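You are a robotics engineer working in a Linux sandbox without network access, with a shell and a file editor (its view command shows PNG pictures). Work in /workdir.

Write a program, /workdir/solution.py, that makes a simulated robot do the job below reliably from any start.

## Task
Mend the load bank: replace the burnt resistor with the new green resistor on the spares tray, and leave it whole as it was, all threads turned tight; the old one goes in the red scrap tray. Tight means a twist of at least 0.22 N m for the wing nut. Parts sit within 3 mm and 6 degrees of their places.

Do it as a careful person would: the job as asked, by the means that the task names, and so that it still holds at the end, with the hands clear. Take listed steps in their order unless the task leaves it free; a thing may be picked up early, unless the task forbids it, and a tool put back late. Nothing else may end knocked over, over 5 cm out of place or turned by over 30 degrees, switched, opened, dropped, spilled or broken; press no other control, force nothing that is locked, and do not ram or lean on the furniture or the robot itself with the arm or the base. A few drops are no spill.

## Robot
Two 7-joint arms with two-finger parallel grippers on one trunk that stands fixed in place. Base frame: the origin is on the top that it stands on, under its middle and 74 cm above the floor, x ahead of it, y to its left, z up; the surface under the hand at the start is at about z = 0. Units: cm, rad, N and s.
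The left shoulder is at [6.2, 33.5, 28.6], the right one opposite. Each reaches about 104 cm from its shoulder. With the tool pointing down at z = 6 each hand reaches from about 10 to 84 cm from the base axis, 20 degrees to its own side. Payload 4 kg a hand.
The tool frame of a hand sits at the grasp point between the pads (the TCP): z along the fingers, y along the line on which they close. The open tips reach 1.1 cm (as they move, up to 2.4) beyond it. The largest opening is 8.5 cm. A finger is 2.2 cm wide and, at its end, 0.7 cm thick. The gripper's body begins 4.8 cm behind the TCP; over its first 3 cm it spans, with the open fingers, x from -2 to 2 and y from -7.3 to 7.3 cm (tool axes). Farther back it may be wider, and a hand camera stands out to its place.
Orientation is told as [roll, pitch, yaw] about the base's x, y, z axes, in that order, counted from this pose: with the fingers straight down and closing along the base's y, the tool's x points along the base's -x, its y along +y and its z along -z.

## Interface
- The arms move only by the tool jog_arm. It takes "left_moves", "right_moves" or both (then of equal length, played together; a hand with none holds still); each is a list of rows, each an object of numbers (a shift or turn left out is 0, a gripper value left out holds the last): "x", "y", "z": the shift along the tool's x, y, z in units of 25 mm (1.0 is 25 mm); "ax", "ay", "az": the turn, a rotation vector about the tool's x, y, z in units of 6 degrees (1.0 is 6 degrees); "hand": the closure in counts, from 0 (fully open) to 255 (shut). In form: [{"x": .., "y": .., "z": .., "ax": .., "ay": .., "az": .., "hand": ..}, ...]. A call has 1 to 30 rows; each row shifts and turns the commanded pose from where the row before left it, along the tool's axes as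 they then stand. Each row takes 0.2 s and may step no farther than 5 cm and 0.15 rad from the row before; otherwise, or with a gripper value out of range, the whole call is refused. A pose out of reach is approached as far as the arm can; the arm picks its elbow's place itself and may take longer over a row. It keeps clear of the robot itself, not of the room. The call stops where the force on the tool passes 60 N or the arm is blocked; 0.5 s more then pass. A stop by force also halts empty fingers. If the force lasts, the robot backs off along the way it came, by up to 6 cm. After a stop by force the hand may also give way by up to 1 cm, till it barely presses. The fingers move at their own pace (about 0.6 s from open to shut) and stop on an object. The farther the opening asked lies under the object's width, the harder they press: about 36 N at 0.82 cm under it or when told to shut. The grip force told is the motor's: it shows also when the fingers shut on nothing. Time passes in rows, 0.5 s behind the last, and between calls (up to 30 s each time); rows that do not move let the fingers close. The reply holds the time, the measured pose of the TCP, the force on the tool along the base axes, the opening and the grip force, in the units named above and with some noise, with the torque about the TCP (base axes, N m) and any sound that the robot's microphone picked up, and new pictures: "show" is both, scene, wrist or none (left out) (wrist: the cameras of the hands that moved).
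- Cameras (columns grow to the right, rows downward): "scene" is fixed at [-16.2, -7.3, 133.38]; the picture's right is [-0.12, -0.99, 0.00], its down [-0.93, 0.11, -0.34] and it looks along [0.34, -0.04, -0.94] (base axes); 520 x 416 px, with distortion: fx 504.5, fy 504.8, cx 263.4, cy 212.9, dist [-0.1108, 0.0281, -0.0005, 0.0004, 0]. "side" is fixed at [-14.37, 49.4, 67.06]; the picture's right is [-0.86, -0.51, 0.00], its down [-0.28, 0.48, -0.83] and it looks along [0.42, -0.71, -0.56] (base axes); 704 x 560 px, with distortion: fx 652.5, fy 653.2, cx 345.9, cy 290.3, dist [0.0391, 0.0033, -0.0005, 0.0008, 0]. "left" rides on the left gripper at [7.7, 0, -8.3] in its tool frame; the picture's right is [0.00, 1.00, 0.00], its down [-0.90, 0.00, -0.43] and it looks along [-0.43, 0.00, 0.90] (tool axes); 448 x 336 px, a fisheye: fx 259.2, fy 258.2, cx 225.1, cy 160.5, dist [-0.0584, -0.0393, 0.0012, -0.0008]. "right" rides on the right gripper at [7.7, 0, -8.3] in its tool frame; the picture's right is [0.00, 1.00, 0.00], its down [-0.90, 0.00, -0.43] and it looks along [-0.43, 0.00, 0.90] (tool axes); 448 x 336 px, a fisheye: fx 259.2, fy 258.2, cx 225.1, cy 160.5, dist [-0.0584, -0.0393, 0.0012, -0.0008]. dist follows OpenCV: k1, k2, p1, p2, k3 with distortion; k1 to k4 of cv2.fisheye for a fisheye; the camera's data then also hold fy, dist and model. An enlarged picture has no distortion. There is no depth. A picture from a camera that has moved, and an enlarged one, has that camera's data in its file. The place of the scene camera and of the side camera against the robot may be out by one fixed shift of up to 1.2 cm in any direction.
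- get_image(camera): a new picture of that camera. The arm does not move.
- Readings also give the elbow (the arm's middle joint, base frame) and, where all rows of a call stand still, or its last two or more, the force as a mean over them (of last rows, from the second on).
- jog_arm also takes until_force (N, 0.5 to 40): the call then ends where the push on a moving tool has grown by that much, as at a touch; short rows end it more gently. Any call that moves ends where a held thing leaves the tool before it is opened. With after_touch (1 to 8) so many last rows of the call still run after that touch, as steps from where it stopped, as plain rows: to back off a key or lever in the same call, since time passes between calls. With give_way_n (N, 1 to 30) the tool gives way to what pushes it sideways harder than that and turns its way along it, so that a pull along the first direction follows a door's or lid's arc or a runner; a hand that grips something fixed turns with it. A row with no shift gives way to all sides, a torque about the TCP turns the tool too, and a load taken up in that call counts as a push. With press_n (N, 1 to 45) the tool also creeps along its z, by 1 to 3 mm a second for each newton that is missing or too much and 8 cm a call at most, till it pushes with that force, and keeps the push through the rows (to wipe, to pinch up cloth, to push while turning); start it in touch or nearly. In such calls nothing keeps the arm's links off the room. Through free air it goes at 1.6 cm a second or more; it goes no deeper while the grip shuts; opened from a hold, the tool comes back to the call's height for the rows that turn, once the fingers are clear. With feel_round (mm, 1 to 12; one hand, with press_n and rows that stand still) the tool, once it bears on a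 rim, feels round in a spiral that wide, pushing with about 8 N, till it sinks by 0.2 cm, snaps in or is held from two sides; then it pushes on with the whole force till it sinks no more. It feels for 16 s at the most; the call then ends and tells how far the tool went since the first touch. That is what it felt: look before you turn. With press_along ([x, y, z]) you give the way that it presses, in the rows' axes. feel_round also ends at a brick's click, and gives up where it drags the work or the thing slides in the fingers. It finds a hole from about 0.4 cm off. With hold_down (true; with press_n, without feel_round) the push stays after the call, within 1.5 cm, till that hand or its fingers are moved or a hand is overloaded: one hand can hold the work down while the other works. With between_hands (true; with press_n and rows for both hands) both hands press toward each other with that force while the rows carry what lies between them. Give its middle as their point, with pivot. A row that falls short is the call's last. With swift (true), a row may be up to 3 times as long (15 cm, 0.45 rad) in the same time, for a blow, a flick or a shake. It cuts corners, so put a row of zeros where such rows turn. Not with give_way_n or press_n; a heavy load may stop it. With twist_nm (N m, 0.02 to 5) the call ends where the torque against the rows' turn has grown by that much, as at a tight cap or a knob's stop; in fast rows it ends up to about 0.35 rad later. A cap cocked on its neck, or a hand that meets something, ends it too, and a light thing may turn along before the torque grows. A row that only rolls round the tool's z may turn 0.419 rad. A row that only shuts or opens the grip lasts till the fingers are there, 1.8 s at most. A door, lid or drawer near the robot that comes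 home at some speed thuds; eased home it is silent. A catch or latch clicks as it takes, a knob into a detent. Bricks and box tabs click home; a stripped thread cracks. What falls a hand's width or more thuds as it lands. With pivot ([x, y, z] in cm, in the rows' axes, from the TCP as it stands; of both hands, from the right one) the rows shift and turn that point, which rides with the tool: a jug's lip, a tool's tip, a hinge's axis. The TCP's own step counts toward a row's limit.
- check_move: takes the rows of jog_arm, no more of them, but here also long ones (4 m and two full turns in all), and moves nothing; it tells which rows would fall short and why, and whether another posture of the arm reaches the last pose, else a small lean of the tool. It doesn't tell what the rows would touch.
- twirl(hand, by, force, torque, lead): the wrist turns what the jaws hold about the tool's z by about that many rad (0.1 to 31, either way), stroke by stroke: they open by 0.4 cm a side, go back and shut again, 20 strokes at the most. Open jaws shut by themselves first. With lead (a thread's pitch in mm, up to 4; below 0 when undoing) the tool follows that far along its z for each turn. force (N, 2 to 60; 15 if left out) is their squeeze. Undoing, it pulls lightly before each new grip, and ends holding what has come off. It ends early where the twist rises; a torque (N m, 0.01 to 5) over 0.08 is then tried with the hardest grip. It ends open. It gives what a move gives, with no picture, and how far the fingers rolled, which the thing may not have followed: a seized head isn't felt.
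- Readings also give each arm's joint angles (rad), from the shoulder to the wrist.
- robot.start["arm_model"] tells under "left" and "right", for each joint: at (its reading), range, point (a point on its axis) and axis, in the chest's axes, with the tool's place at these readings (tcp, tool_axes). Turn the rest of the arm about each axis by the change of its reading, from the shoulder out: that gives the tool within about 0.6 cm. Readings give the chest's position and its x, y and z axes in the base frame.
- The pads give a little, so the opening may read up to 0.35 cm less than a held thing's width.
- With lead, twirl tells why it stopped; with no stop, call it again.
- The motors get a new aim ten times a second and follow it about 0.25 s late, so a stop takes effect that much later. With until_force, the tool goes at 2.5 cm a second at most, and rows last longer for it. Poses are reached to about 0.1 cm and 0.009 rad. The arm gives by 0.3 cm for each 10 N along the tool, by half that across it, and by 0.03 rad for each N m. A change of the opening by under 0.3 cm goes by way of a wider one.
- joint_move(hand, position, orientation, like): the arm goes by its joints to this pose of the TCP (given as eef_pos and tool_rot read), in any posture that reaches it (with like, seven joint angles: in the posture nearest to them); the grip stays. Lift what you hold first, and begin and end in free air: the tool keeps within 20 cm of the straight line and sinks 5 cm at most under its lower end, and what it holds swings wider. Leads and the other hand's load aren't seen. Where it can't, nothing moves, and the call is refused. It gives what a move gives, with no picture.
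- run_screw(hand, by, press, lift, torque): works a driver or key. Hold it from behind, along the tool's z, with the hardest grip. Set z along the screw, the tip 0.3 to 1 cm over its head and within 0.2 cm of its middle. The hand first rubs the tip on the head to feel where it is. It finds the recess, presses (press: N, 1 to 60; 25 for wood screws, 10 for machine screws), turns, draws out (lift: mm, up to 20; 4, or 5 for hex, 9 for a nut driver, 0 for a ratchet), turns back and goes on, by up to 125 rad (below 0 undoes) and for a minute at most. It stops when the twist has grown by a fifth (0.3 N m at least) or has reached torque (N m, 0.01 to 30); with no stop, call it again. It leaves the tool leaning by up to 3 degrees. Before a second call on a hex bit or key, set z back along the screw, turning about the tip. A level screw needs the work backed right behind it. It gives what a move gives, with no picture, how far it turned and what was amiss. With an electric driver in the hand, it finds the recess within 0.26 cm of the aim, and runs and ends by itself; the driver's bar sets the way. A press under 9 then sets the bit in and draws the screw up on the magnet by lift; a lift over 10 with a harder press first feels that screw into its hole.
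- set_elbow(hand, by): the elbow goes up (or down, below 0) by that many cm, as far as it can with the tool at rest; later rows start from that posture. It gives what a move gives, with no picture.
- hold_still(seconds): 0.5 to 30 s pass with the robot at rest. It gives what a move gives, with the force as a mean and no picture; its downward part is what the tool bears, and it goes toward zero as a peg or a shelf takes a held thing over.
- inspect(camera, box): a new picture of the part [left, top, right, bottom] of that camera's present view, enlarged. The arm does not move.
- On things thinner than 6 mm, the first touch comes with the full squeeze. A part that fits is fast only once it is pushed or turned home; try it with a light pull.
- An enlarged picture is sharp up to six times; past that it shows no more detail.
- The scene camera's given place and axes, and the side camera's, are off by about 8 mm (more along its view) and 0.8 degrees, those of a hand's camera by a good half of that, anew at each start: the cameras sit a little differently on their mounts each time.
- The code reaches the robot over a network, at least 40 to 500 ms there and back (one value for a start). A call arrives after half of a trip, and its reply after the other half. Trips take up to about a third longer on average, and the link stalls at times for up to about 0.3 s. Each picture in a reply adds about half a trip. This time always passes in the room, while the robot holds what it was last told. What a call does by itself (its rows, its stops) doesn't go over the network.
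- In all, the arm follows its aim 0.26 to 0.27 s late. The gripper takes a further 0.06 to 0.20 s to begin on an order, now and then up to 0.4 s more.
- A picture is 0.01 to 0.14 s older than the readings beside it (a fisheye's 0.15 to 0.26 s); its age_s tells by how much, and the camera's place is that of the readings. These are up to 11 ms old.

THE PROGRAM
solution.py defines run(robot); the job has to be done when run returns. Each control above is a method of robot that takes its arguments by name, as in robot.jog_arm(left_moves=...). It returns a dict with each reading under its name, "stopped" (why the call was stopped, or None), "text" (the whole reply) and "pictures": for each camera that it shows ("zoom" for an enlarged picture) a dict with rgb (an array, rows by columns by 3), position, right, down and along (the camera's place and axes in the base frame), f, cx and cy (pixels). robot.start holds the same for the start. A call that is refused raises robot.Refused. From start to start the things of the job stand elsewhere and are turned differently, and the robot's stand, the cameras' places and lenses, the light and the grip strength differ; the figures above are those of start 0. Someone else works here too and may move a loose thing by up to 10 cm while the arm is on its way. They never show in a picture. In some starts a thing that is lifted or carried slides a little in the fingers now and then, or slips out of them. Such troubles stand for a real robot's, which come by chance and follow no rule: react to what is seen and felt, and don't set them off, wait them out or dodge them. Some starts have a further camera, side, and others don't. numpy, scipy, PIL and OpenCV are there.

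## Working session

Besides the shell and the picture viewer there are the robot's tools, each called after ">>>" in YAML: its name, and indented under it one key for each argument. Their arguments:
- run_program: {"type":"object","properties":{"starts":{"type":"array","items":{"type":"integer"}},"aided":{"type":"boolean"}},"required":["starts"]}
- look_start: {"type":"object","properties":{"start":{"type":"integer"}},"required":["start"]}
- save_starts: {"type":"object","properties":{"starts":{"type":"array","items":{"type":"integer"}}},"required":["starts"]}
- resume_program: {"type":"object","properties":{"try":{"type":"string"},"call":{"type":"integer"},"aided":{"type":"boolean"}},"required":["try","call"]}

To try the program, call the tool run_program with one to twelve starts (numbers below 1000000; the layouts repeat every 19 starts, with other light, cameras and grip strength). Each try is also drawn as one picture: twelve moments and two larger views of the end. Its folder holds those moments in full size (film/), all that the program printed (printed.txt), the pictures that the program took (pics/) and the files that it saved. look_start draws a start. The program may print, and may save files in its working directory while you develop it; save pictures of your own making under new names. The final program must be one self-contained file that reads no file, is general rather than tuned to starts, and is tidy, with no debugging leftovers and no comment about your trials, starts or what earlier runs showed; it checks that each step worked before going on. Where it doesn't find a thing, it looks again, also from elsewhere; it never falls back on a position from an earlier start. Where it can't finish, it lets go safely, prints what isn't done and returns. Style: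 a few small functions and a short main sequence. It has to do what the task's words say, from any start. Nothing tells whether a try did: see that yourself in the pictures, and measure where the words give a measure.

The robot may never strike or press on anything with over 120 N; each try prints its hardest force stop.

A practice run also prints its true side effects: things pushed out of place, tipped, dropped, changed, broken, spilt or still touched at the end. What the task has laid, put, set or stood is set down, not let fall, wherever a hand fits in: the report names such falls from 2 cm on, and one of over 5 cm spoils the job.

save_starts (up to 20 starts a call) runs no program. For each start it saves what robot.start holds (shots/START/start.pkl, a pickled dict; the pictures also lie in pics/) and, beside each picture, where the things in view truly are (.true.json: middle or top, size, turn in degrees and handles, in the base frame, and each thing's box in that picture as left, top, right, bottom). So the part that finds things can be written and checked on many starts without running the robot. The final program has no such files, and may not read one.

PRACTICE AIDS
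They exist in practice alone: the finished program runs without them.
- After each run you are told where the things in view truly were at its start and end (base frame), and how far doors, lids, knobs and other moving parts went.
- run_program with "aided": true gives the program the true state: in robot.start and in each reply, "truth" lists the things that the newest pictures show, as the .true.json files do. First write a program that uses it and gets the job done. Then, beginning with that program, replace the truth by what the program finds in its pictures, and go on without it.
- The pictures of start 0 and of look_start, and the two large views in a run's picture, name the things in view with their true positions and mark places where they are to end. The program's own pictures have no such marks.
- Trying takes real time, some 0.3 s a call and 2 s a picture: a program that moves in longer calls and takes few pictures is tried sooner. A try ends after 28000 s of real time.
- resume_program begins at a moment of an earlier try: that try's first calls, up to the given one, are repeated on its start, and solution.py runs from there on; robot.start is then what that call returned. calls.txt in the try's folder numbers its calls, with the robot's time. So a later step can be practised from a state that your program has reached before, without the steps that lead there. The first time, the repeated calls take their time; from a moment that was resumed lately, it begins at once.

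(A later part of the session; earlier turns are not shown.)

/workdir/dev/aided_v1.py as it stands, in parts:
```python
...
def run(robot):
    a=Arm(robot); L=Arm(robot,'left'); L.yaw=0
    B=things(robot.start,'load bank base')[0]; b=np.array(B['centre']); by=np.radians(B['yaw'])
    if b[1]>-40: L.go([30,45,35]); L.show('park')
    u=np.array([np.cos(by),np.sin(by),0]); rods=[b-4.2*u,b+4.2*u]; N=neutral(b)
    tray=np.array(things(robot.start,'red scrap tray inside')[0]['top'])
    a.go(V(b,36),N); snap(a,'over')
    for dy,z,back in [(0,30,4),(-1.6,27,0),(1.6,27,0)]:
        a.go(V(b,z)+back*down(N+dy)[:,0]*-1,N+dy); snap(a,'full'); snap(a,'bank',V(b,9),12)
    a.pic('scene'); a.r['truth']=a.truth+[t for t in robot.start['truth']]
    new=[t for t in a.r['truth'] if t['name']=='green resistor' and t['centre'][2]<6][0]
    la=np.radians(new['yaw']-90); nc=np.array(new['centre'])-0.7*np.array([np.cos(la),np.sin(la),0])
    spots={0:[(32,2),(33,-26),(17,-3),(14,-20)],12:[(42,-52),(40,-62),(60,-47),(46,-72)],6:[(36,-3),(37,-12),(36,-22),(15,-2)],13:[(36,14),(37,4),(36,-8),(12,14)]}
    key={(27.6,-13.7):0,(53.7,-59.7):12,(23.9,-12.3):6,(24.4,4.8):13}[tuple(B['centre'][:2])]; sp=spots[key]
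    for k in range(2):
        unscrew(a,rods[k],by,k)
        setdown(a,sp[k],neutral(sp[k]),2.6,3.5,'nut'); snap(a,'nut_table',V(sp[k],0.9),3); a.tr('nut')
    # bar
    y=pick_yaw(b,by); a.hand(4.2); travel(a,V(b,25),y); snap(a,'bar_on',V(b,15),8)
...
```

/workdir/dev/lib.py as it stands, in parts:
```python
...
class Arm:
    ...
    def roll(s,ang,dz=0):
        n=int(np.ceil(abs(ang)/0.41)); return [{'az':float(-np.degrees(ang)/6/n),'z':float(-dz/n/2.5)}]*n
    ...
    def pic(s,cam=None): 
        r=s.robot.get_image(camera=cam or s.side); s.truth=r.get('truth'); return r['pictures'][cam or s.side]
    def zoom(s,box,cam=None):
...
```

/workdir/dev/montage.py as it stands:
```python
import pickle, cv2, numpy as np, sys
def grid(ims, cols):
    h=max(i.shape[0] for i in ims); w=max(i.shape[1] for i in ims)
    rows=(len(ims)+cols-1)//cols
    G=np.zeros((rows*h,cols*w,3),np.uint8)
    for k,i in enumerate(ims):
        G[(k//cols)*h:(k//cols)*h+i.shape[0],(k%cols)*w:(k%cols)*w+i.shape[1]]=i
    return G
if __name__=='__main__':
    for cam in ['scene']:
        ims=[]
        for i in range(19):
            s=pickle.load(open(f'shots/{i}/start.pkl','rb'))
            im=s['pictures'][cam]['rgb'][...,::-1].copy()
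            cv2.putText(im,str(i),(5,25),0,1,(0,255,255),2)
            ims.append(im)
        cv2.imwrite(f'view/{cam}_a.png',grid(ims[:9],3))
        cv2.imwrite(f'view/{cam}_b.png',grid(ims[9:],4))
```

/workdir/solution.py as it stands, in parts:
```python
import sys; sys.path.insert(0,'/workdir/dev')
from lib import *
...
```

View /workdir/view/a.png

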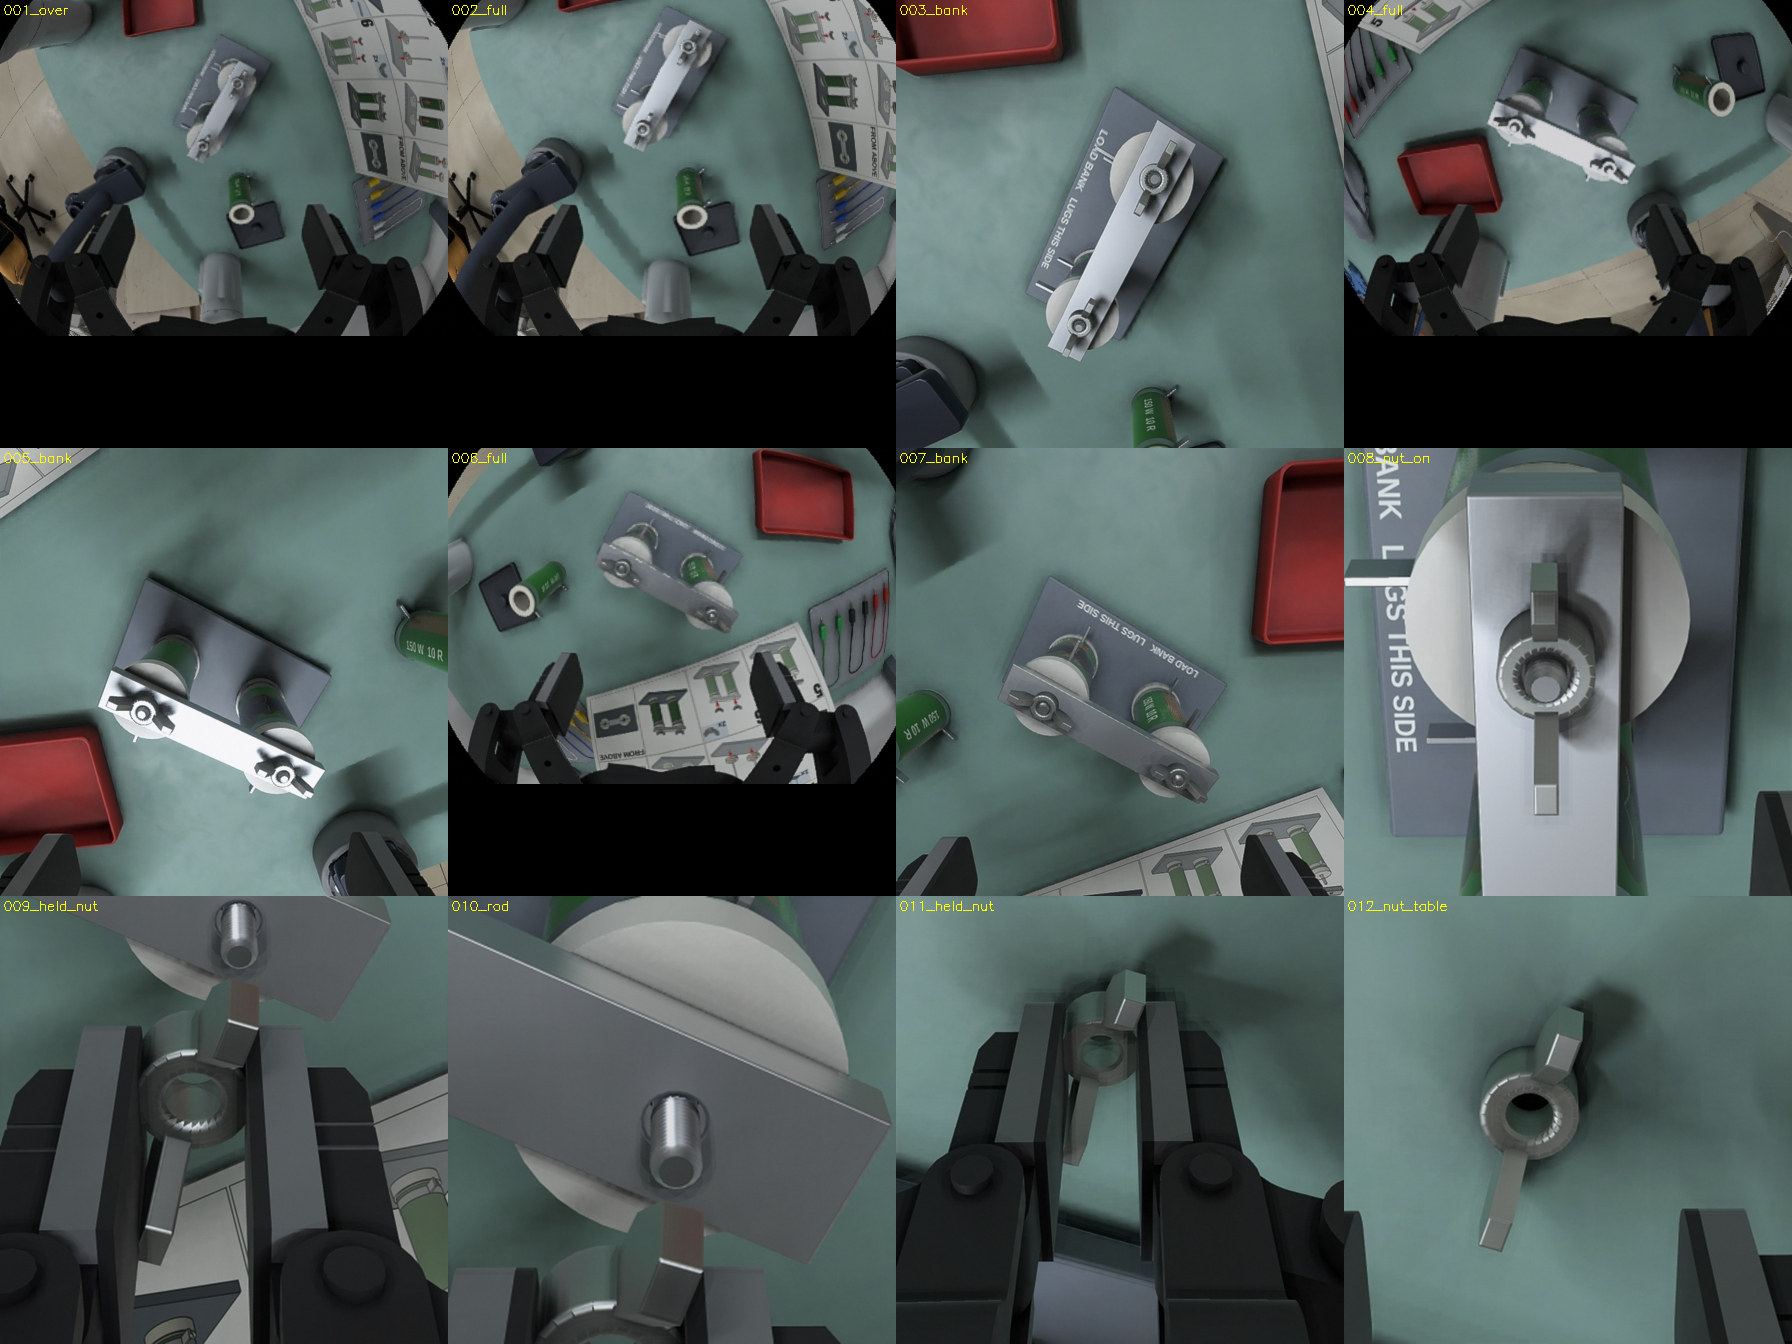

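View /workdir/view/b.png

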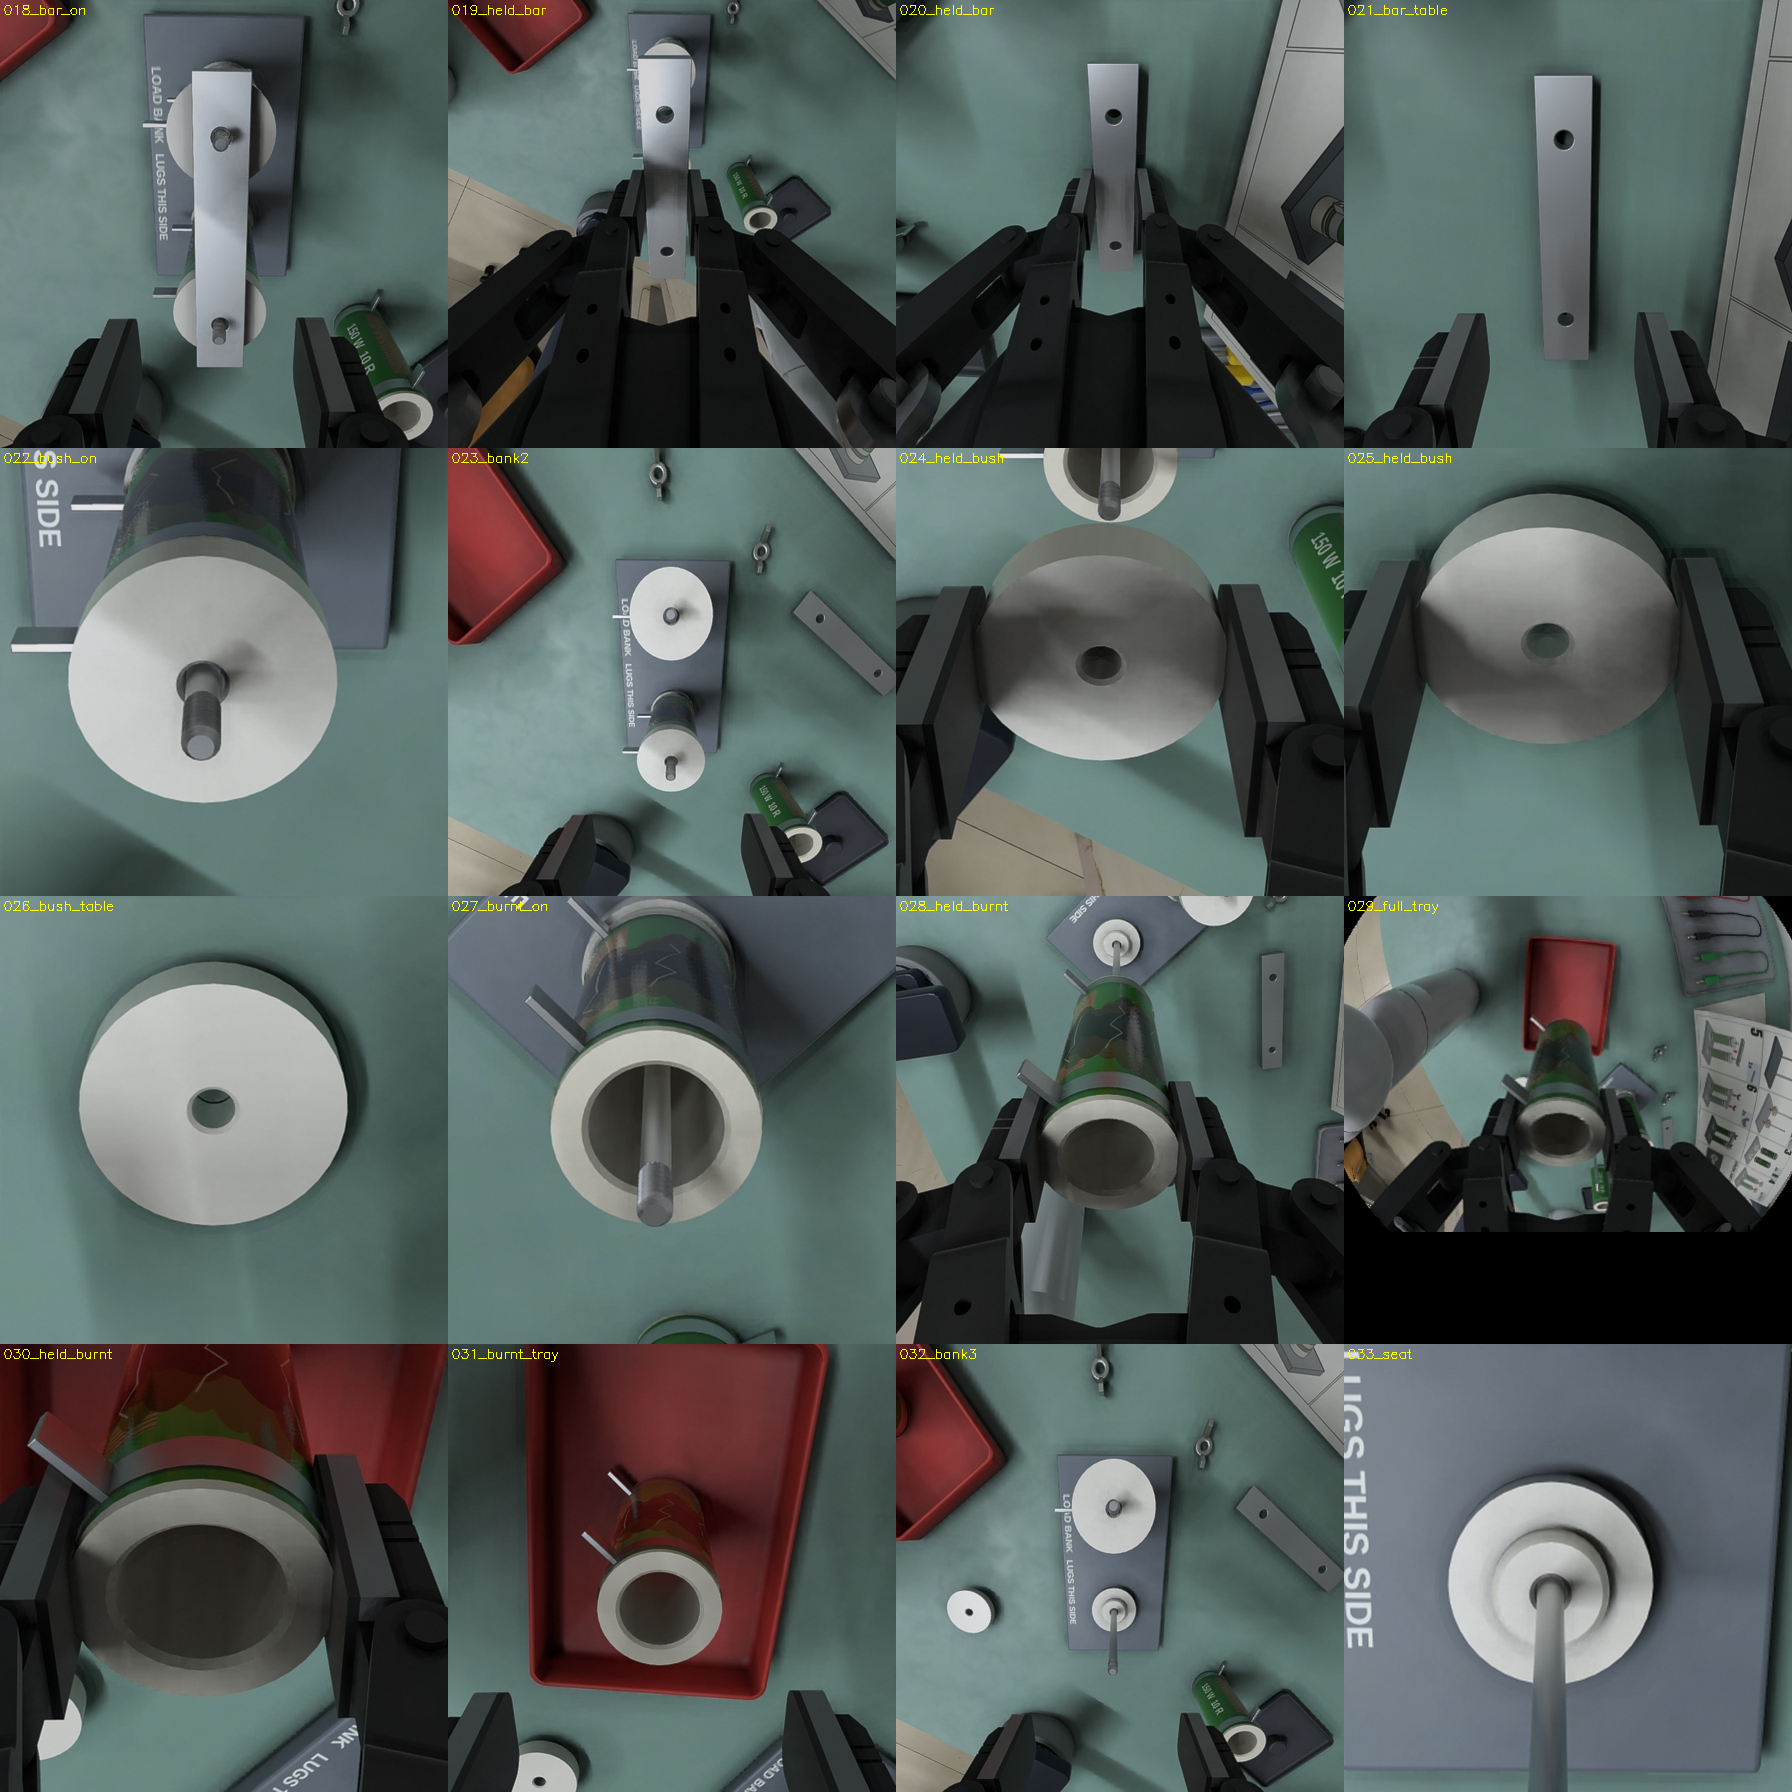

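```bash
cd /workdir; cat > dev/t1.py <<'EOF'
import sys; sys.path.insert(0,'/workdir/dev')
from lib import *; import json,glob
from montage import grid
ims=[]
for s in range(19):
    st=pickle.load(open(f'shots/{s}/start.pkl','rb'))
    T={}
    for f in glob.glob(f'shots/{s}/pics/*.true.json'):
        for t in json.load(open(f))['things']:
            if t['name']=='green resistor' and t['centre'][2]>6: continue
            T[t['name']]=t
    b=np.array(T['load bank base']['centre']); by=np.radians(T['load bank base']['yaw'])
    rod=b[:2]+4.2*np.array([np.cos(by),np.sin(by)]); n=T.get('green resistor',{}); sh=np.array([6.2,-33.4])
    print(s,b[:2],T['load bank base']['yaw'],'rodR %.1f'%np.linalg.norm(rod-sh),'new',n.get('centre'),n.get('yaw'),'R %.1f'%np.linalg.norm(np.array(n.get('centre',[0,0]))[:2]-sh),'tray',T['red scrap tray inside']['top'][:2],'L',np.round(st['left_eef_pos']),'R',np.round(st['right_eef_pos']),round(st['right_tool_rot'][2],2),st['right_joint angles'][6])
    im=st['pictures']['scene']['rgb'][...,::-1].copy(); cv2.putText(im,str(s),(5,30),0,1,(0,0,255),2)
    ims.append(cv2.resize(im,None,fx=.75,fy=.75,interpolation=cv2.INTER_AREA))
cv2.imwrite('view/a.png',grid(ims,5))
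print({k:(v if k!='rgb' else v.shape) for k,v in st['pictures']['right'].items()}); print(st['arm_model']['right'])
EOF
python3 dev/t1.py
```

```text
0 [ 27.6 -13.7] -99.0 rodR 25.9 new [12.4, -42.9, 5.5] -81.0 R 11.3 tray [21.7, 17.3] L [54.  3. 30.] R [ 46. -42.  38.] 0.0 -2.567
1 [ 22.8 -11.7] -90.0 rodR 24.1 new [35.0, -48.5, 5.5] -18.0 R 32.5 tray [19.3, 12.6] L [54. -3. 30.] R [ 47. -43.  30.] 0.0 -2.515
2 [ 16.3 -12.6] -135.0 rodR 19.2 new [24.8, -50.1, 5.5] -39.0 R 25.0 tray [24.7, 13.6] L [54. -2. 30.] R [ 44. -47.  37.] 0.0 -2.527
3 [ 31.2 -13.8] -35.0 rodR 33.2 new [25.3, -40.1, 5.5] -42.0 R 20.2 tray [21.6, 24.3] L [54.  8. 36.] R [ 36. -29.  35.] -0.0 2.311
4 [ 28.2 -17.2] -108.0 rodR 24.0 new [26.0, -49.3, 5.5] 153.0 R 25.4 tray [23.5, 15.7] L [54.  1. 33.] R [ 50. -50.  30.] 0.0 -2.52
5 [26.8 -5. ] -67.0 rodR 33.1 new [28.5, -23.9, 5.5] 172.0 R 24.2 tray [25.8, 17.7] L [37.  9. 38.] R [ 45. -30.  33.] -0.0 2.487
6 [ 23.9 -12.3] -68.0 rodR 25.8 new [36.1, -39.4, 5.5] 75.0 R 30.5 tray [18.5, 14.9] L [54. -4. 30.] R [ 40. -36.  33.] -0.0 2.496
7 [ 16.6 -12.6] -120.0 rodR 19.1 new [24.6, -28.5, 5.5] 118.0 R 19.0 tray [23.8, 11.5] L [45. -8. 38.] R [ 40. -51.  35.] 0.0 -2.527
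8 [20.8 -7.6] -83.0 rodR 26.4 new [25.3, -38.8, 5.5] -116.0 R 19.8 tray [20.7, 17.9] L [37.  8. 33.] R [ 30. -22.  39.] -0.0 2.47
9 [ 22.7 -11.1] -29.0 rodR 28.6 new [37.6, -26.6, 5.5] -44.0 R 32.1 tray [23.6, 16.7] L [46.  0. 36.] R [ 37. -28.  38.] -0.0 2.37
10 [25.  -9.9] -80.0 rodR 27.5 new [27.3, -31.0, 5.5] 1.0 R 21.2 tray [21.6, 12.0] L [45.  8. 30.] R [ 46. -39.  37.] 0.0 -2.674
11 [ 21.2 -14.3] -57.0 rodR 23.3 new [12.9, -41.7, 5.5] -13.0 R 10.7 tray [20.8, 9.6] L [54. -4. 35.] R [ 30. -35.  41.] -0.0 -2.805
12 [ 53.7 -59.7] 4.0 rodR 57.9 new [64.4, -74.8, 5.5] 25.0 R 71.4 tray [45.0, -36.7] L [45. -8. 33.] R [ 17. -66.  33.] 0.0 -1.871
13 [24.4  4.8] -144.0 rodR 38.7 new [20.4, -12.4, 5.5] 107.0 R 25.4 tray [23.5, 27.3] L [42. 35. 38.] R [37. -7. 38.] 0.0 2.421
14 [ 16.3 -12.8] -95.0 rodR 19.1 new [26.8, -17.2, 5.5] -7.0 R 26.2 tray [19.9, 23.8] L [54. -4. 30.] R [ 37. -50.  38.] 0.0 -2.56
15 [13.4 -6.8] -83.0 rodR 23.7 new [31.2, -10.6, 5.5] -48.0 R 33.8 tray [17.7, 17.4] L [46.  0. 37.] R [ 30. -23.  41.] 0.0 2.681
16 [ 16.8 -13.8] -154.0 rodR 19.0 new [36.6, -32.6, 5.5] 74.0 R 30.4 tray [23.4, 8.6] L [54. -3. 30.] R [ 40. -48.  38.] 0.0 -2.615
17 [30.6 -6.5] -77.0 rodR 34.1 new [18.7, -7.7, 5.5] 23.0 R 28.6 tray [19.2, 25.8] L [37.  8. 38.] R [ 48. -25.  30.] -0.0 2.574
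18 [ 19.4 -16.3] -114.0 rodR 17.5 new [30.8, -32.1, 5.5] 86.0 R 24.6 tray [18.7, 8.4] L [54. -2. 33.] R [ 30. -35.  41.] -0.0 -2.813
{'position': array([ 22.56, -34.76,  49.5 ]), 'right': array([0.002, 1.   , 0.   ]), 'down': array([ 0.903, -0.002,  0.43 ]), 'along': array([ 0.43 , -0.001, -0.903]), 'f': 259.2, 'cx': 225.1, 'cy': 160.5, 'fy': 258.2, 'dist': array([-0.058, -0.039,  0.001, -0.001]), 'model': 'fisheye', 'age_s': 0.238, 'rgb': (336, 448, 3)}
{'at': [-1.01945, -0.22096, -0.69045, 1.65824, -0.14032, 1.65457, -2.81277], 'range': [[-3.05433, 3.05433], [-2.19911, 2.19911], [-3.05433, 3.05433], [0.03491, 2.53073], [-3.05433, 3.05433], [-2.04204, 2.04204], [-3.05433, 3.05433]], 'point': [[6.0, -33.0, -12.83], [5.54, -33.28, 0.0], [2.58, -29.69, 20.53], [0.38, -25.17, 40.97], [20.25, -31.29, 42.61], [30.24, -34.69, 43.49], [30.24, -34.67, 26.75]], 'axis': [[0.0, 0.0, 1.0], [0.8518, 0.5238, 0.0], [0.1148, -0.1867, -0.9757], [0.3313, 0.9331, -0.1396], [-0.943, 0.3224, -0.0831], [0.3235, 0.9462, -0.0003], [0.0007, 0.0, 1.0]], 'slides': [False, False, False, False, False, False, False], 'tcp': [30.23, -34.67, 12.54], 'tool_axes': [[-1.0, 0.0005, 0.0007], [0.0005, 1.0, 0.0], [-0.0007, 0.0, -1.0]]}
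```

View /workdir/view/a.png

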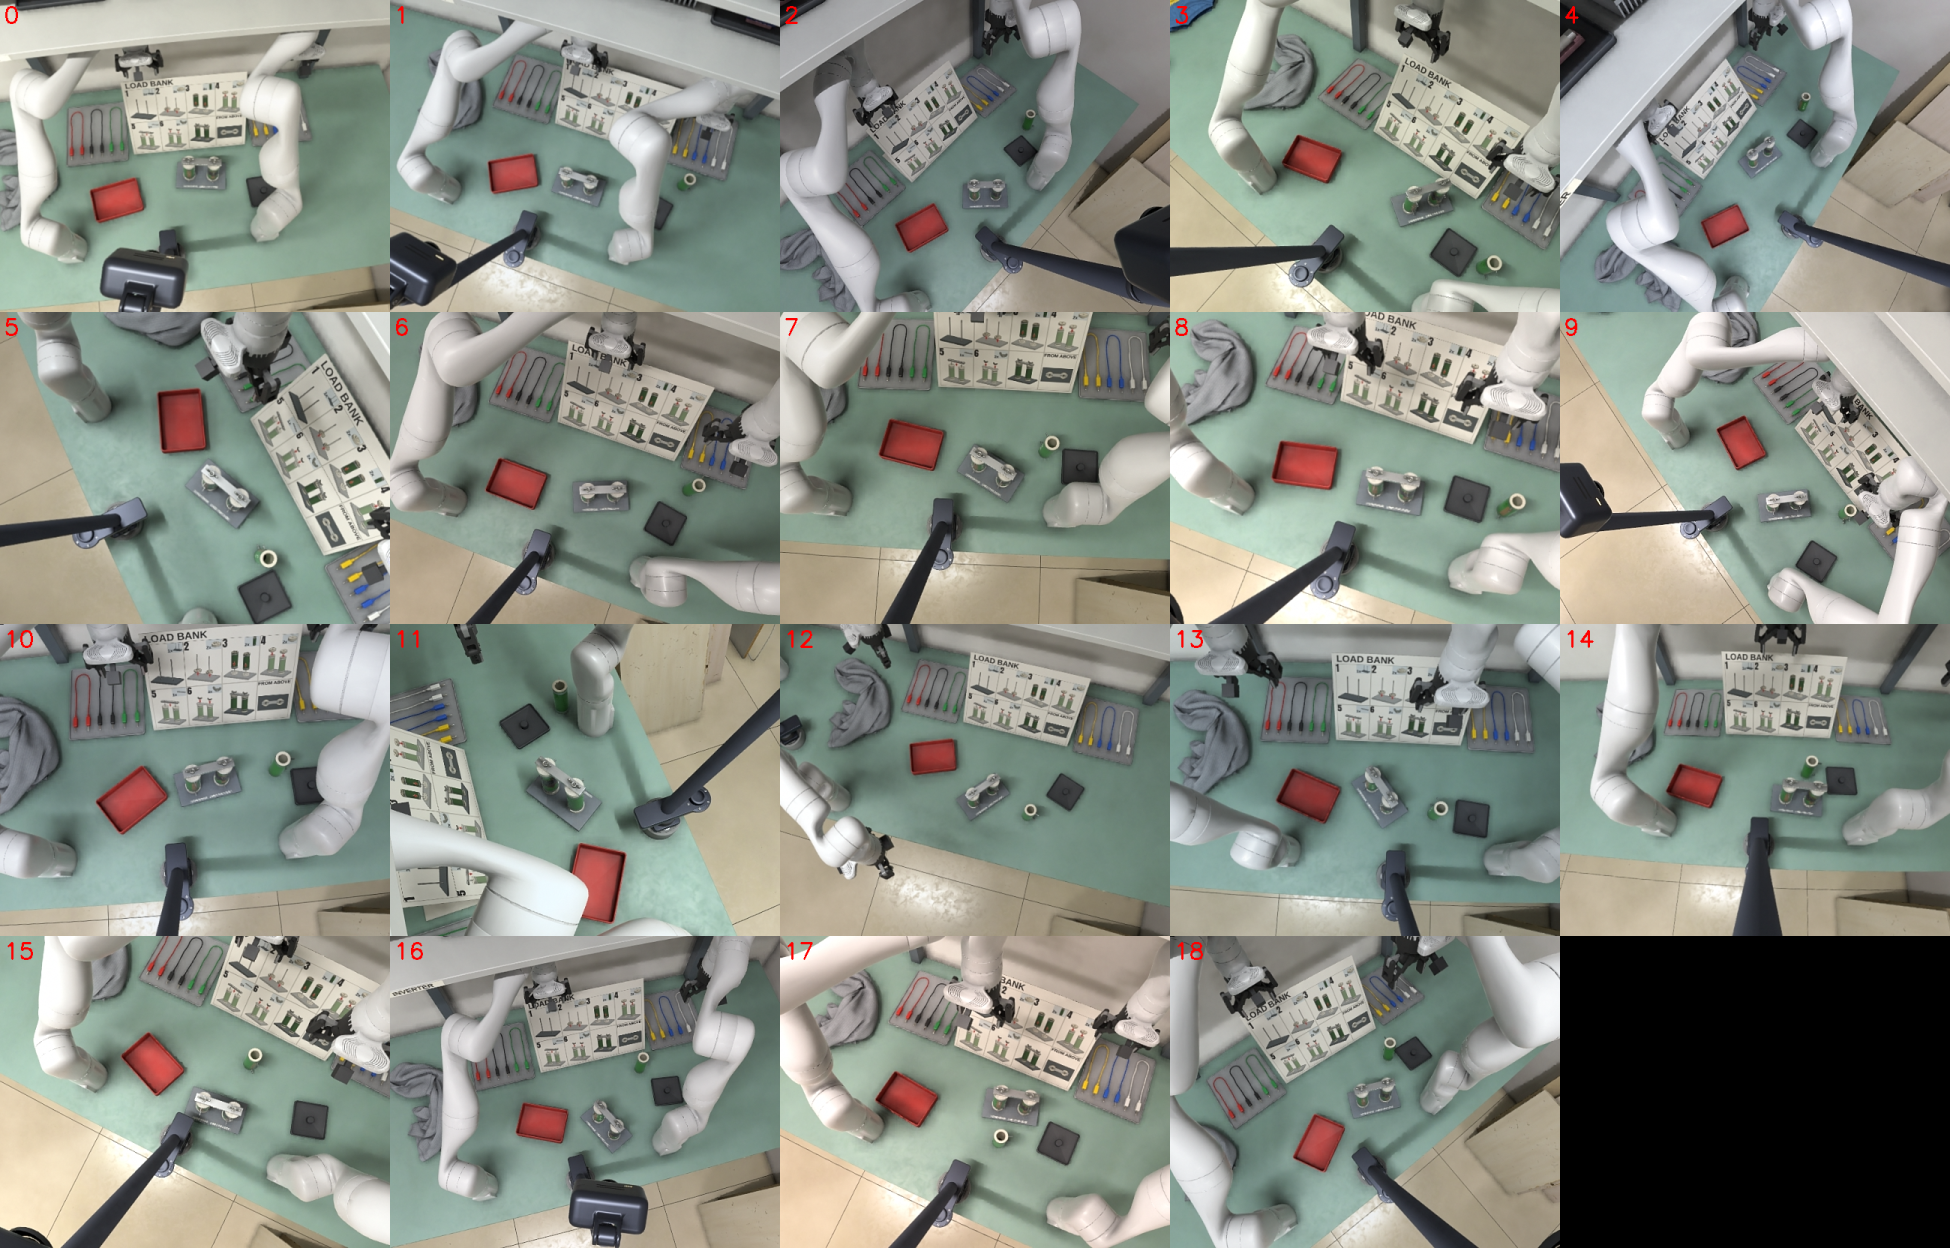

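```bash
cd /workdir; mkdir -p src; cat > src/a_geom.py <<'EOF'
"""Mend the load bank with the right arm, guided by its hand camera and by touch."""
import itertools

import cv2
import numpy as np
from numpy import cos, pi, sin
from numpy.linalg import inv, norm
from scipy.optimize import least_squares
from scipy.spatial.transform import Rotation


# ---------------------------------------------------------------- poses (4 x 4, cm and rad)

def nudge(vector):
    """The pose for a shift and a rotation vector."""
    T = np.eye(4)
    T[:3, 3] = vector[:3]
    T[:3, :3] = Rotation.from_rotvec(vector[3:]).as_matrix()
    return T


def pose(x=0.0, y=0.0, z=0.0, yaw=0.0, pitch=0.0):
    return nudge([x, y, z, 0, 0, yaw]) @ nudge([0, 0, 0, 0, pitch, 0])


def apply(T, points):
    return np.asarray(points) @ T[:3, :3].T + T[:3, 3]


def heading(T):
    return np.arctan2(T[1, 0], T[0, 0])


def wrap(angle, period=2 * pi):
    return (angle + period / 2) % period - period / 2


def unit(vectors):
    return vectors / (norm(vectors, axis=-1, keepdims=True) + 1e-9)


# ---------------------------------------------------------------- shapes of the parts

def box(size, x=0.0, y=0.0, z=0.0, pitch=0.0):
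    return "box", pose(x, y, z, pitch=pitch) @ np.diag([*np.divide(size, 2), 1])


def drum(radius, low, high, x=0.0):
    return "drum", pose(x, 0, (low + high) / 2) @ np.diag([radius, radius, (high - low) / 2, 1])


def ring(radius, z, x=0.0):
    return "ring", pose(x, 0, z) @ np.diag([radius, radius, 1, 1])


def placed(shapes, T):
    return [(kind, T @ S) for kind, S in shapes]


RODS = (-4.2, 4.2)
BASE = ([box((18, 10, 1.3), z=0.65)] + [drum(0.3, 1.3, 16.7, x) for x in RODS]
        + [ring(0.2, 16.8, x) for x in RODS])
BUSH = [drum(2.2, 0.7, 1.8), drum(1.2, 0, 0.7), ring(0.4, 1.8)]
RESISTOR = [drum(2.0, 0, 11), ring(1.4, 11)] + [box((1.4, 0.1, 0.6), 2.7, 0, z) for z in (1.1, 9.9)]
BAR = [box((13.2, 2.2, 1.0), z=0.5)] + [ring(0.42, 1.0, x) for x in RODS]
NUT = [drum(0.7, 0, 0.95), ring(0.36, 0.95)] + [box((1.4, 0.35, 0.7), s * 1.1, 0, 1.1, -s * 0.5) for s in (-1, 1)]
TRAY = [box((17, 12, 0.05), z=3.5)]

CORNERS = np.array(list(itertools.product((-1, 1), repeat=3)))
BOX_EDGES = [(a, b) for a, b in itertools.combinations(CORNERS, 2) if (a != b).sum() == 1]


def outline(shapes, eye, step):
    """Points on the edges of the shapes as seen from the eye, and the edges' directions."""
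    points, ways = [], []
    for kind, S in shapes:
        lines = list(BOX_EDGES) if kind == "box" else []
        if kind != "box":
            a = np.linspace(0, 2 * pi, max(12, int(2 * pi * norm(S[:3, 0]) / step)), endpoint=False)
            for z in (1, -1) if kind == "drum" else (0,):
                points.append(apply(S, np.c_[cos(a), sin(a), np.full(len(a), z)]))
                ways.append(np.c_[-sin(a), cos(a), 0 * a] @ S[:3, :3].T)
        x, y, _ = apply(inv(S), eye)
        if kind == "drum" and np.hypot(x, y) > 1.5:
            for a in np.arctan2(y, x) + np.array([-1, 1]) * np.arccos(1 / np.hypot(x, y)):
                lines.append(([cos(a), sin(a), -1], [cos(a), sin(a), 1]))
        for a, b in (apply(S, line) for line in lines):
            count = int(round(norm(b - a) / step))
            points.append(a + np.outer((np.arange(count) + 0.5) / max(count, 1), b - a))
            ways.append(np.tile(b - a, (count, 1)))
    return np.vstack(points), unit(np.vstack(ways))


def hidden(points, eye, shapes):
    """Which points lie behind or inside the shapes, seen from the eye."""
    out = np.zeros(len(points), bool)
    for kind, S in shapes:
        if kind == "ring":
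            continue
        to_unit = inv(S @ np.diag([*(1 - 0.015 / norm(S[:3, :3], axis=0)), 1]))
        p = apply(to_unit, points)
        d = apply(to_unit, eye) - p + 1e-9
        enter, leave = np.sort([(-1 - p) / d, (1 - p) / d], axis=0)
        enter, leave = np.maximum(enter.max(1), 0), np.minimum(leave.min(1), 1)
        if kind == "drum":
            a, b, c = (d[:, :2] ** 2).sum(1), (p * d)[:, :2].sum(1), (p[:, :2] ** 2).sum(1) - 1
            root = np.sqrt(np.maximum(b * b - a * c, 0))
            enter, leave = np.maximum(enter, (-b - root) / a), np.minimum(leave, (root - b) / a)
        out |= enter < leave
    return out
EOF
cat > src/b_vision.py <<'EOF'


# ---------------------------------------------------------------- seeing

def sample(image, uv):
    """The image's values at these pixel places; zero outside it."""
    flat = np.ascontiguousarray(uv, np.float32).reshape(-1, 1, 2)
    parts = [cv2.remap(image, flat[i:i + 30000], None, cv2.INTER_LINEAR) for i in range(0, len(flat), 30000)]
    return np.concatenate(parts).reshape(uv.shape[:-1] + image.shape[2:])


class View:
    """A picture with its camera; for the hand camera also the tool's pose and the fingers."""

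    def __init__(self, picture, tool=np.eye(4), fingers=(), mount=np.eye(4)):
        self.lens, self.tool, self.fingers, self.mount = picture, tool, list(fingers), mount
        self.told = np.eye(4)
        self.told[:3] = np.array([picture[key] for key in ("right", "down", "along", "position")]).T
        self.light = np.log(cv2.GaussianBlur(picture["rgb"].astype(np.float32), (0, 0), 0.8) + 20)
        gx, gy = (cv2.Sobel(self.light, -1, *order, scale=1 / 8) for order in ((1, 0), (0, 1)))
        self.grain = np.dstack([(gx * gx - gy * gy).mean(2), (2 * gx * gy).mean(2)])
        self.grain /= np.sqrt(norm(self.grain, axis=2, keepdims=True)) + 1e-9
        self.faint = max(2.5 * np.median(norm(self.grain, axis=2)), 0.008)

    def camera(self, mount=None):
        return self.tool @ (self.mount if mount is None else mount) @ inv(self.tool) @ self.told

    def project(self, points, mount=None):
        lens = self.lens
        x, y, z = np.moveaxis(apply(inv(self.camera(mount)), points), -1, 0)
        k, r = lens.get("dist", np.zeros(4)), np.hypot(x, y) + 1e-9
        if lens.get("model") == "fisheye":
            a = np.minimum(np.arctan2(r, z), 1.3)
            bent = a * (1 + k[0] * a ** 2 + k[1] * a ** 4 + k[2] * a ** 6 + k[3] * a ** 8)
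        else:
            a = r / np.maximum(z, r / 2)
            bent = a * (1 + k[0] * a ** 2 + k[1] * a ** 4)
        return np.stack([lens["f"] * bent * x / r + lens["cx"],
                         lens.get("fy", lens["f"]) * bent * y / r + lens["cy"]], -1)

    def within(self, uv):
        return np.all((uv > 3) & (uv < np.array(self.light.shape[1::-1]) - 4), -1)

    def edges(self, shapes, screens, step):
        """The shapes' edge points in sight: places, pixels, normals in the picture, pixels per cm."""
        eye = self.camera()[:3, 3]
        points, ways = outline(shapes, eye, step)
        uv = self.project(points)
        along = self.project(points + 0.01 * ways) - uv
        scale = self.lens["f"] / norm(points - eye, axis=1)
        keep = self.within(uv) & (norm(along, axis=1) > 0.003 * scale)
        keep &= ~hidden(points, eye, shapes + screens + self.fingers)
        return points[keep], uv[keep], unit(along[keep])[:, ::-1] * [1, -1], scale[keep]

    def match(self, shapes, screens, step, reach):
        """For each edge point in sight the likeliest edge in the picture, and its weight."""
        points, uv, normal, scale = self.edges(shapes, screens, step)
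        if not len(points):
            return points, uv, normal, scale, scale
        spread = np.maximum(reach * scale, 1.2)
        grid = np.linspace(-2.5, 2.5, int(min(20 * spread.max(), 300)) | 1)
        places = uv[:, None] + (spread[:, None] * grid)[..., None] * normal[:, None]
        strength = np.maximum((sample(self.grain, places) * doubled(normal)[:, None]).sum(-1), 0)
        peak = (strength > np.roll(strength, 1, 1)) & (strength >= np.roll(strength, -1, 1))
        peak[:, [0, -1]] = False
        weight = peak * strength ** 2 / (strength ** 2 + self.faint ** 2)
        best = np.arange(len(uv)), (weight * strength ** 0.3 * np.exp(-grid ** 2 / 2)).argmax(1)
        return points, places[best], normal, spread, weight[best]


def doubled(normal):
    """Directions with twice the angle, so that an edge's two signs count alike."""
    x, y = normal.T
    return np.c_[x * x - y * y, 2 * x * y]


def fit(shapes, T, views, slack, screens=(), reach=0.3, calibrate=False):
    """Refine a pose on the pictures' edges; slack is how far each of its six freedoms may be out.

    Returns the pose and the share of its outline that is seen. With calibrate the hand
    camera's mount is solved for as well.
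    """
    step = np.clip(max(norm(S[:3, :3], axis=0).max() for _, S in shapes) / 20, 0.06, 0.2)
    slack = np.r_[slack, [0.5] * 3 + [0.02] * 3 if calibrate else [0] * 6]
    free, mount, x = np.eye(12)[slack > 0] * slack, views[0].mount, np.zeros((slack > 0).sum())
    for reach in np.geomspace(reach, 0.025, 6):
        now = T @ nudge((x @ free)[:6])
        found = [view.match(placed(shapes, now), list(screens), step, reach) for view in views]

        def misses(x):
            moved, aim = T @ nudge((x @ free)[:6]) @ inv(now), mount @ nudge((x @ free)[6:])
            return [((view.project(apply(moved, points), aim) - uv) * normal).sum(1) / spread
                    for view, (points, uv, normal, spread, _) in zip(views, found)]

        def residuals(x):
            miss = 2 * np.concatenate(misses(x))
            return np.r_[x, weight * np.sign(miss) * np.sqrt(np.log1p(miss ** 2))]

        weight = np.concatenate([f[4] for f in found])
        x = least_squares(residuals, x, max_nfev=8).x
        for view in views:
            view.mount = mount @ nudge((x @ free)[6:])
    seen = weight * (np.abs(np.concatenate(misses(x))) < 1)
    return T @ nudge((x @ free)[:6]), seen.sum() / max(len(seen), 20)


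def search(shapes, T, views, span, turns=(0,), screens=(), count=3):
    """The poses within span of T, turned by one of the turns, that lie best on the pictures' edges."""
    size = max(norm(S[:3, :3], axis=0).max() for _, S in shapes)
    pitch = max(span / 40, 0.08)
    grid = np.arange(-span, span + pitch / 2, pitch)
    shifts = np.dstack([*np.meshgrid(grid, grid), np.zeros((len(grid),) * 2)]).reshape(-1, 3)
    poses = [pose(*T[:3, 3], turn) @ pose(*-T[:3, 3]) @ T for turn in turns]
    scores = np.zeros((len(poses), len(shifts)))
    for view in views:
        scale = view.lens["f"] / norm(view.camera()[:3, 3] - T[:3, 3])
        field = view.grain / (norm(view.grain, axis=2, keepdims=True) + 2 * view.faint)
        field = cv2.GaussianBlur(field, (0, 0), max(0.6 * pitch * scale, 0.7))
        for score, P in zip(scores, poses):
            points, _, normal, _ = view.edges(placed(shapes, P), list(screens), size / 7)
            if len(points):
                values = sample(field, view.project(points + shifts[:, None])) * doubled(normal)
                score += values.sum((1, 2)) / np.sqrt(len(points))
    best = []
    for _ in range(count):
        i, j = np.unravel_index(scores.argmax(), scores.shape)
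        best.append(pose(*shifts[j]) @ poses[i])
        scores[:, norm(shifts - shifts[j], axis=1) < 3 * pitch] = -np.inf
    return best
EOF
cat > dev/vt.py <<'EOF'
import sys, glob, pickle, json, os, time
sys.path.insert(0,'/workdir/dev')
for f in sorted(glob.glob('/workdir/src/[a-y]_*.py')): exec(compile(open(f).read(),f,'exec'))
from montage import grid as mgrid
np.set_printoptions(precision=3, suppress=True, linewidth=200)
def load(f,mount=np.eye(4)):
    d=pickle.load(open(f,'rb')); T=np.eye(4); T[:3,:3]=d['R']; T[:3,3]=d['p']
    v=View(d['pic'],T,placed(gripper(float(d['w'])),T) if 'gripper' in globals() else [],mount); v.truth=d['truth']; v.w=float(d['w']); v.name=os.path.basename(f)[7:-4]; return v
def tr(v,name,near=None):
    c=[t for t in v.truth if t['name']==name]
    if near is not None: c.sort(key=lambda t:norm(np.array(t['centre'])-near))
    return c[0] if c else None
def overlay(v,shapes,screens=(),step=0.1,S=1,reach=None,label=''):
    im=cv2.resize(v.lens['rgb'][...,::-1],None,fx=S,fy=S,interpolation=cv2.INTER_CUBIC)
    p,uv,n,s=v.edges(shapes,list(screens),step)
    for u in (uv+.5)*S-.5: cv2.circle(im,tuple(np.round(u).astype(int).tolist()),0 if S==1 else 1,(0,0,255),-1)
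    cv2.putText(im,getattr(v,'name','')+' '+label,(3,14),0,.45,(0,255,255),1)
    return im
def save(ims,cols,name='a'): cv2.imwrite(f'/workdir/view/{name}.png',mgrid(ims,cols))
def desc(T): return f"{T[:3,3]} yaw {np.degrees(heading(T)):.2f} tilt {np.degrees(T[:2,2])}"
EOF
cat > dev/t2.py <<'EOF'
from vt import *
ims=[]
for s in (0,12,13):
    vs=[load(f) for f in sorted(glob.glob(f'/workdir/runs/007_start{s}/*_bank.pkl'))]
    t=tr(vs[0],'load bank base'); T=pose(*t['centre'][:2],0,np.radians(t['yaw']))
    M=BASE+placed(BAR,pose(z=14.5))
    for x in RODS: M=M+placed(BUSH,pose(x,0,12.7))+placed(RESISTOR,pose(x,0,2.4,-pi/2))+placed(NUT,pose(x,0,15.5))
    t0=time.time()
    for v in vs:
        P=search(M,T,[v],1.5)[0]; P,q=fit(M,P,[v],[1,1,1,0,0,.1]); print('  ',desc(P),round(q,2))
    P,q=fit(M,T,vs,[1,1,0,0,0,.1],reach=0.6,calibrate=True)
    P,q=fit(M,P,vs,[1,1,0,0,0,.1],reach=0.2,calibrate=True)
    m=vs[0].mount; print(s,t['centre'],t['yaw'],desc(P),q,m[:3,3],np.degrees(Rotation.from_matrix(m[:3,:3]).as_rotvec()),time.time()-t0)
    pickle.dump((m,P),open(f'/workdir/dev/mount{s}.pkl','wb'))
    ims+=[overlay(v,placed(M,P),step=0.3) for v in vs]
print({k:v for k,v in vs[0].lens.items() if k!='rgb'}, repr(float(vs[0].lens['along'][0])))
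save(ims,3)
EOF
cd dev; python3 t2.py
```

```text
   [ 27.566 -13.757   0.096] yaw -98.79 tilt [0. 0.] 0.68
   [ 27.705 -13.523   0.098] yaw -98.55 tilt [0. 0.] 0.74
   [ 27.873 -13.942  -0.122] yaw -98.69 tilt [0. 0.] 0.69
0 [27.6, -13.7, 8.4] -99.0 [ 27.759 -13.692   0.   ] yaw -99.02 tilt [0. 0.] 0.7153551974281979 [0.091 0.067 0.114] [-0.008  0.268  0.363] 6.783804655075073
   [ 53.277 -59.302   0.18 ] yaw 4.26 tilt [0. 0.] 0.77
   [ 54.105 -59.181  -0.136] yaw 4.31 tilt [0. 0.] 0.67
   [ 53.213 -60.052   0.03 ] yaw 4.25 tilt [0. 0.] 0.65
12 [53.7, -59.7, 8.4] 4.0 [ 53.591 -59.631   0.   ] yaw 4.71 tilt [0. 0.] 0.7343838167840965 [0.55  0.056 0.251] [-0.372 -0.508 -0.367] 7.3753416538238525
   [23.842  4.908 -0.3  ] yaw -143.80 tilt [0. 0.] 0.78
   [24.319  5.427 -0.396] yaw -143.83 tilt [0. 0.] 0.76
   [24.559  4.375 -0.565] yaw -143.81 tilt [0. 0.] 0.62
13 [24.4, 4.8, 8.4] -144.0 [24.392  4.914  0.   ] yaw -144.82 tilt [0. 0.] 0.7522682156191003 [ 0.091  0.413 -0.273] [-0.099  0.632  1.051] 7.3451714515686035
{'position': array([26.02,  7.95, 38.1 ]), 'right': array([ 0.903, -0.43 ,  0.002]), 'down': array([-0.389, -0.814,  0.433]), 'along': array([-0.185, -0.391, -0.901]), 'f': 406.4, 'cx': 230.6, 'cy': 375.8, 'age_s': 0.223} -0.1848
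```

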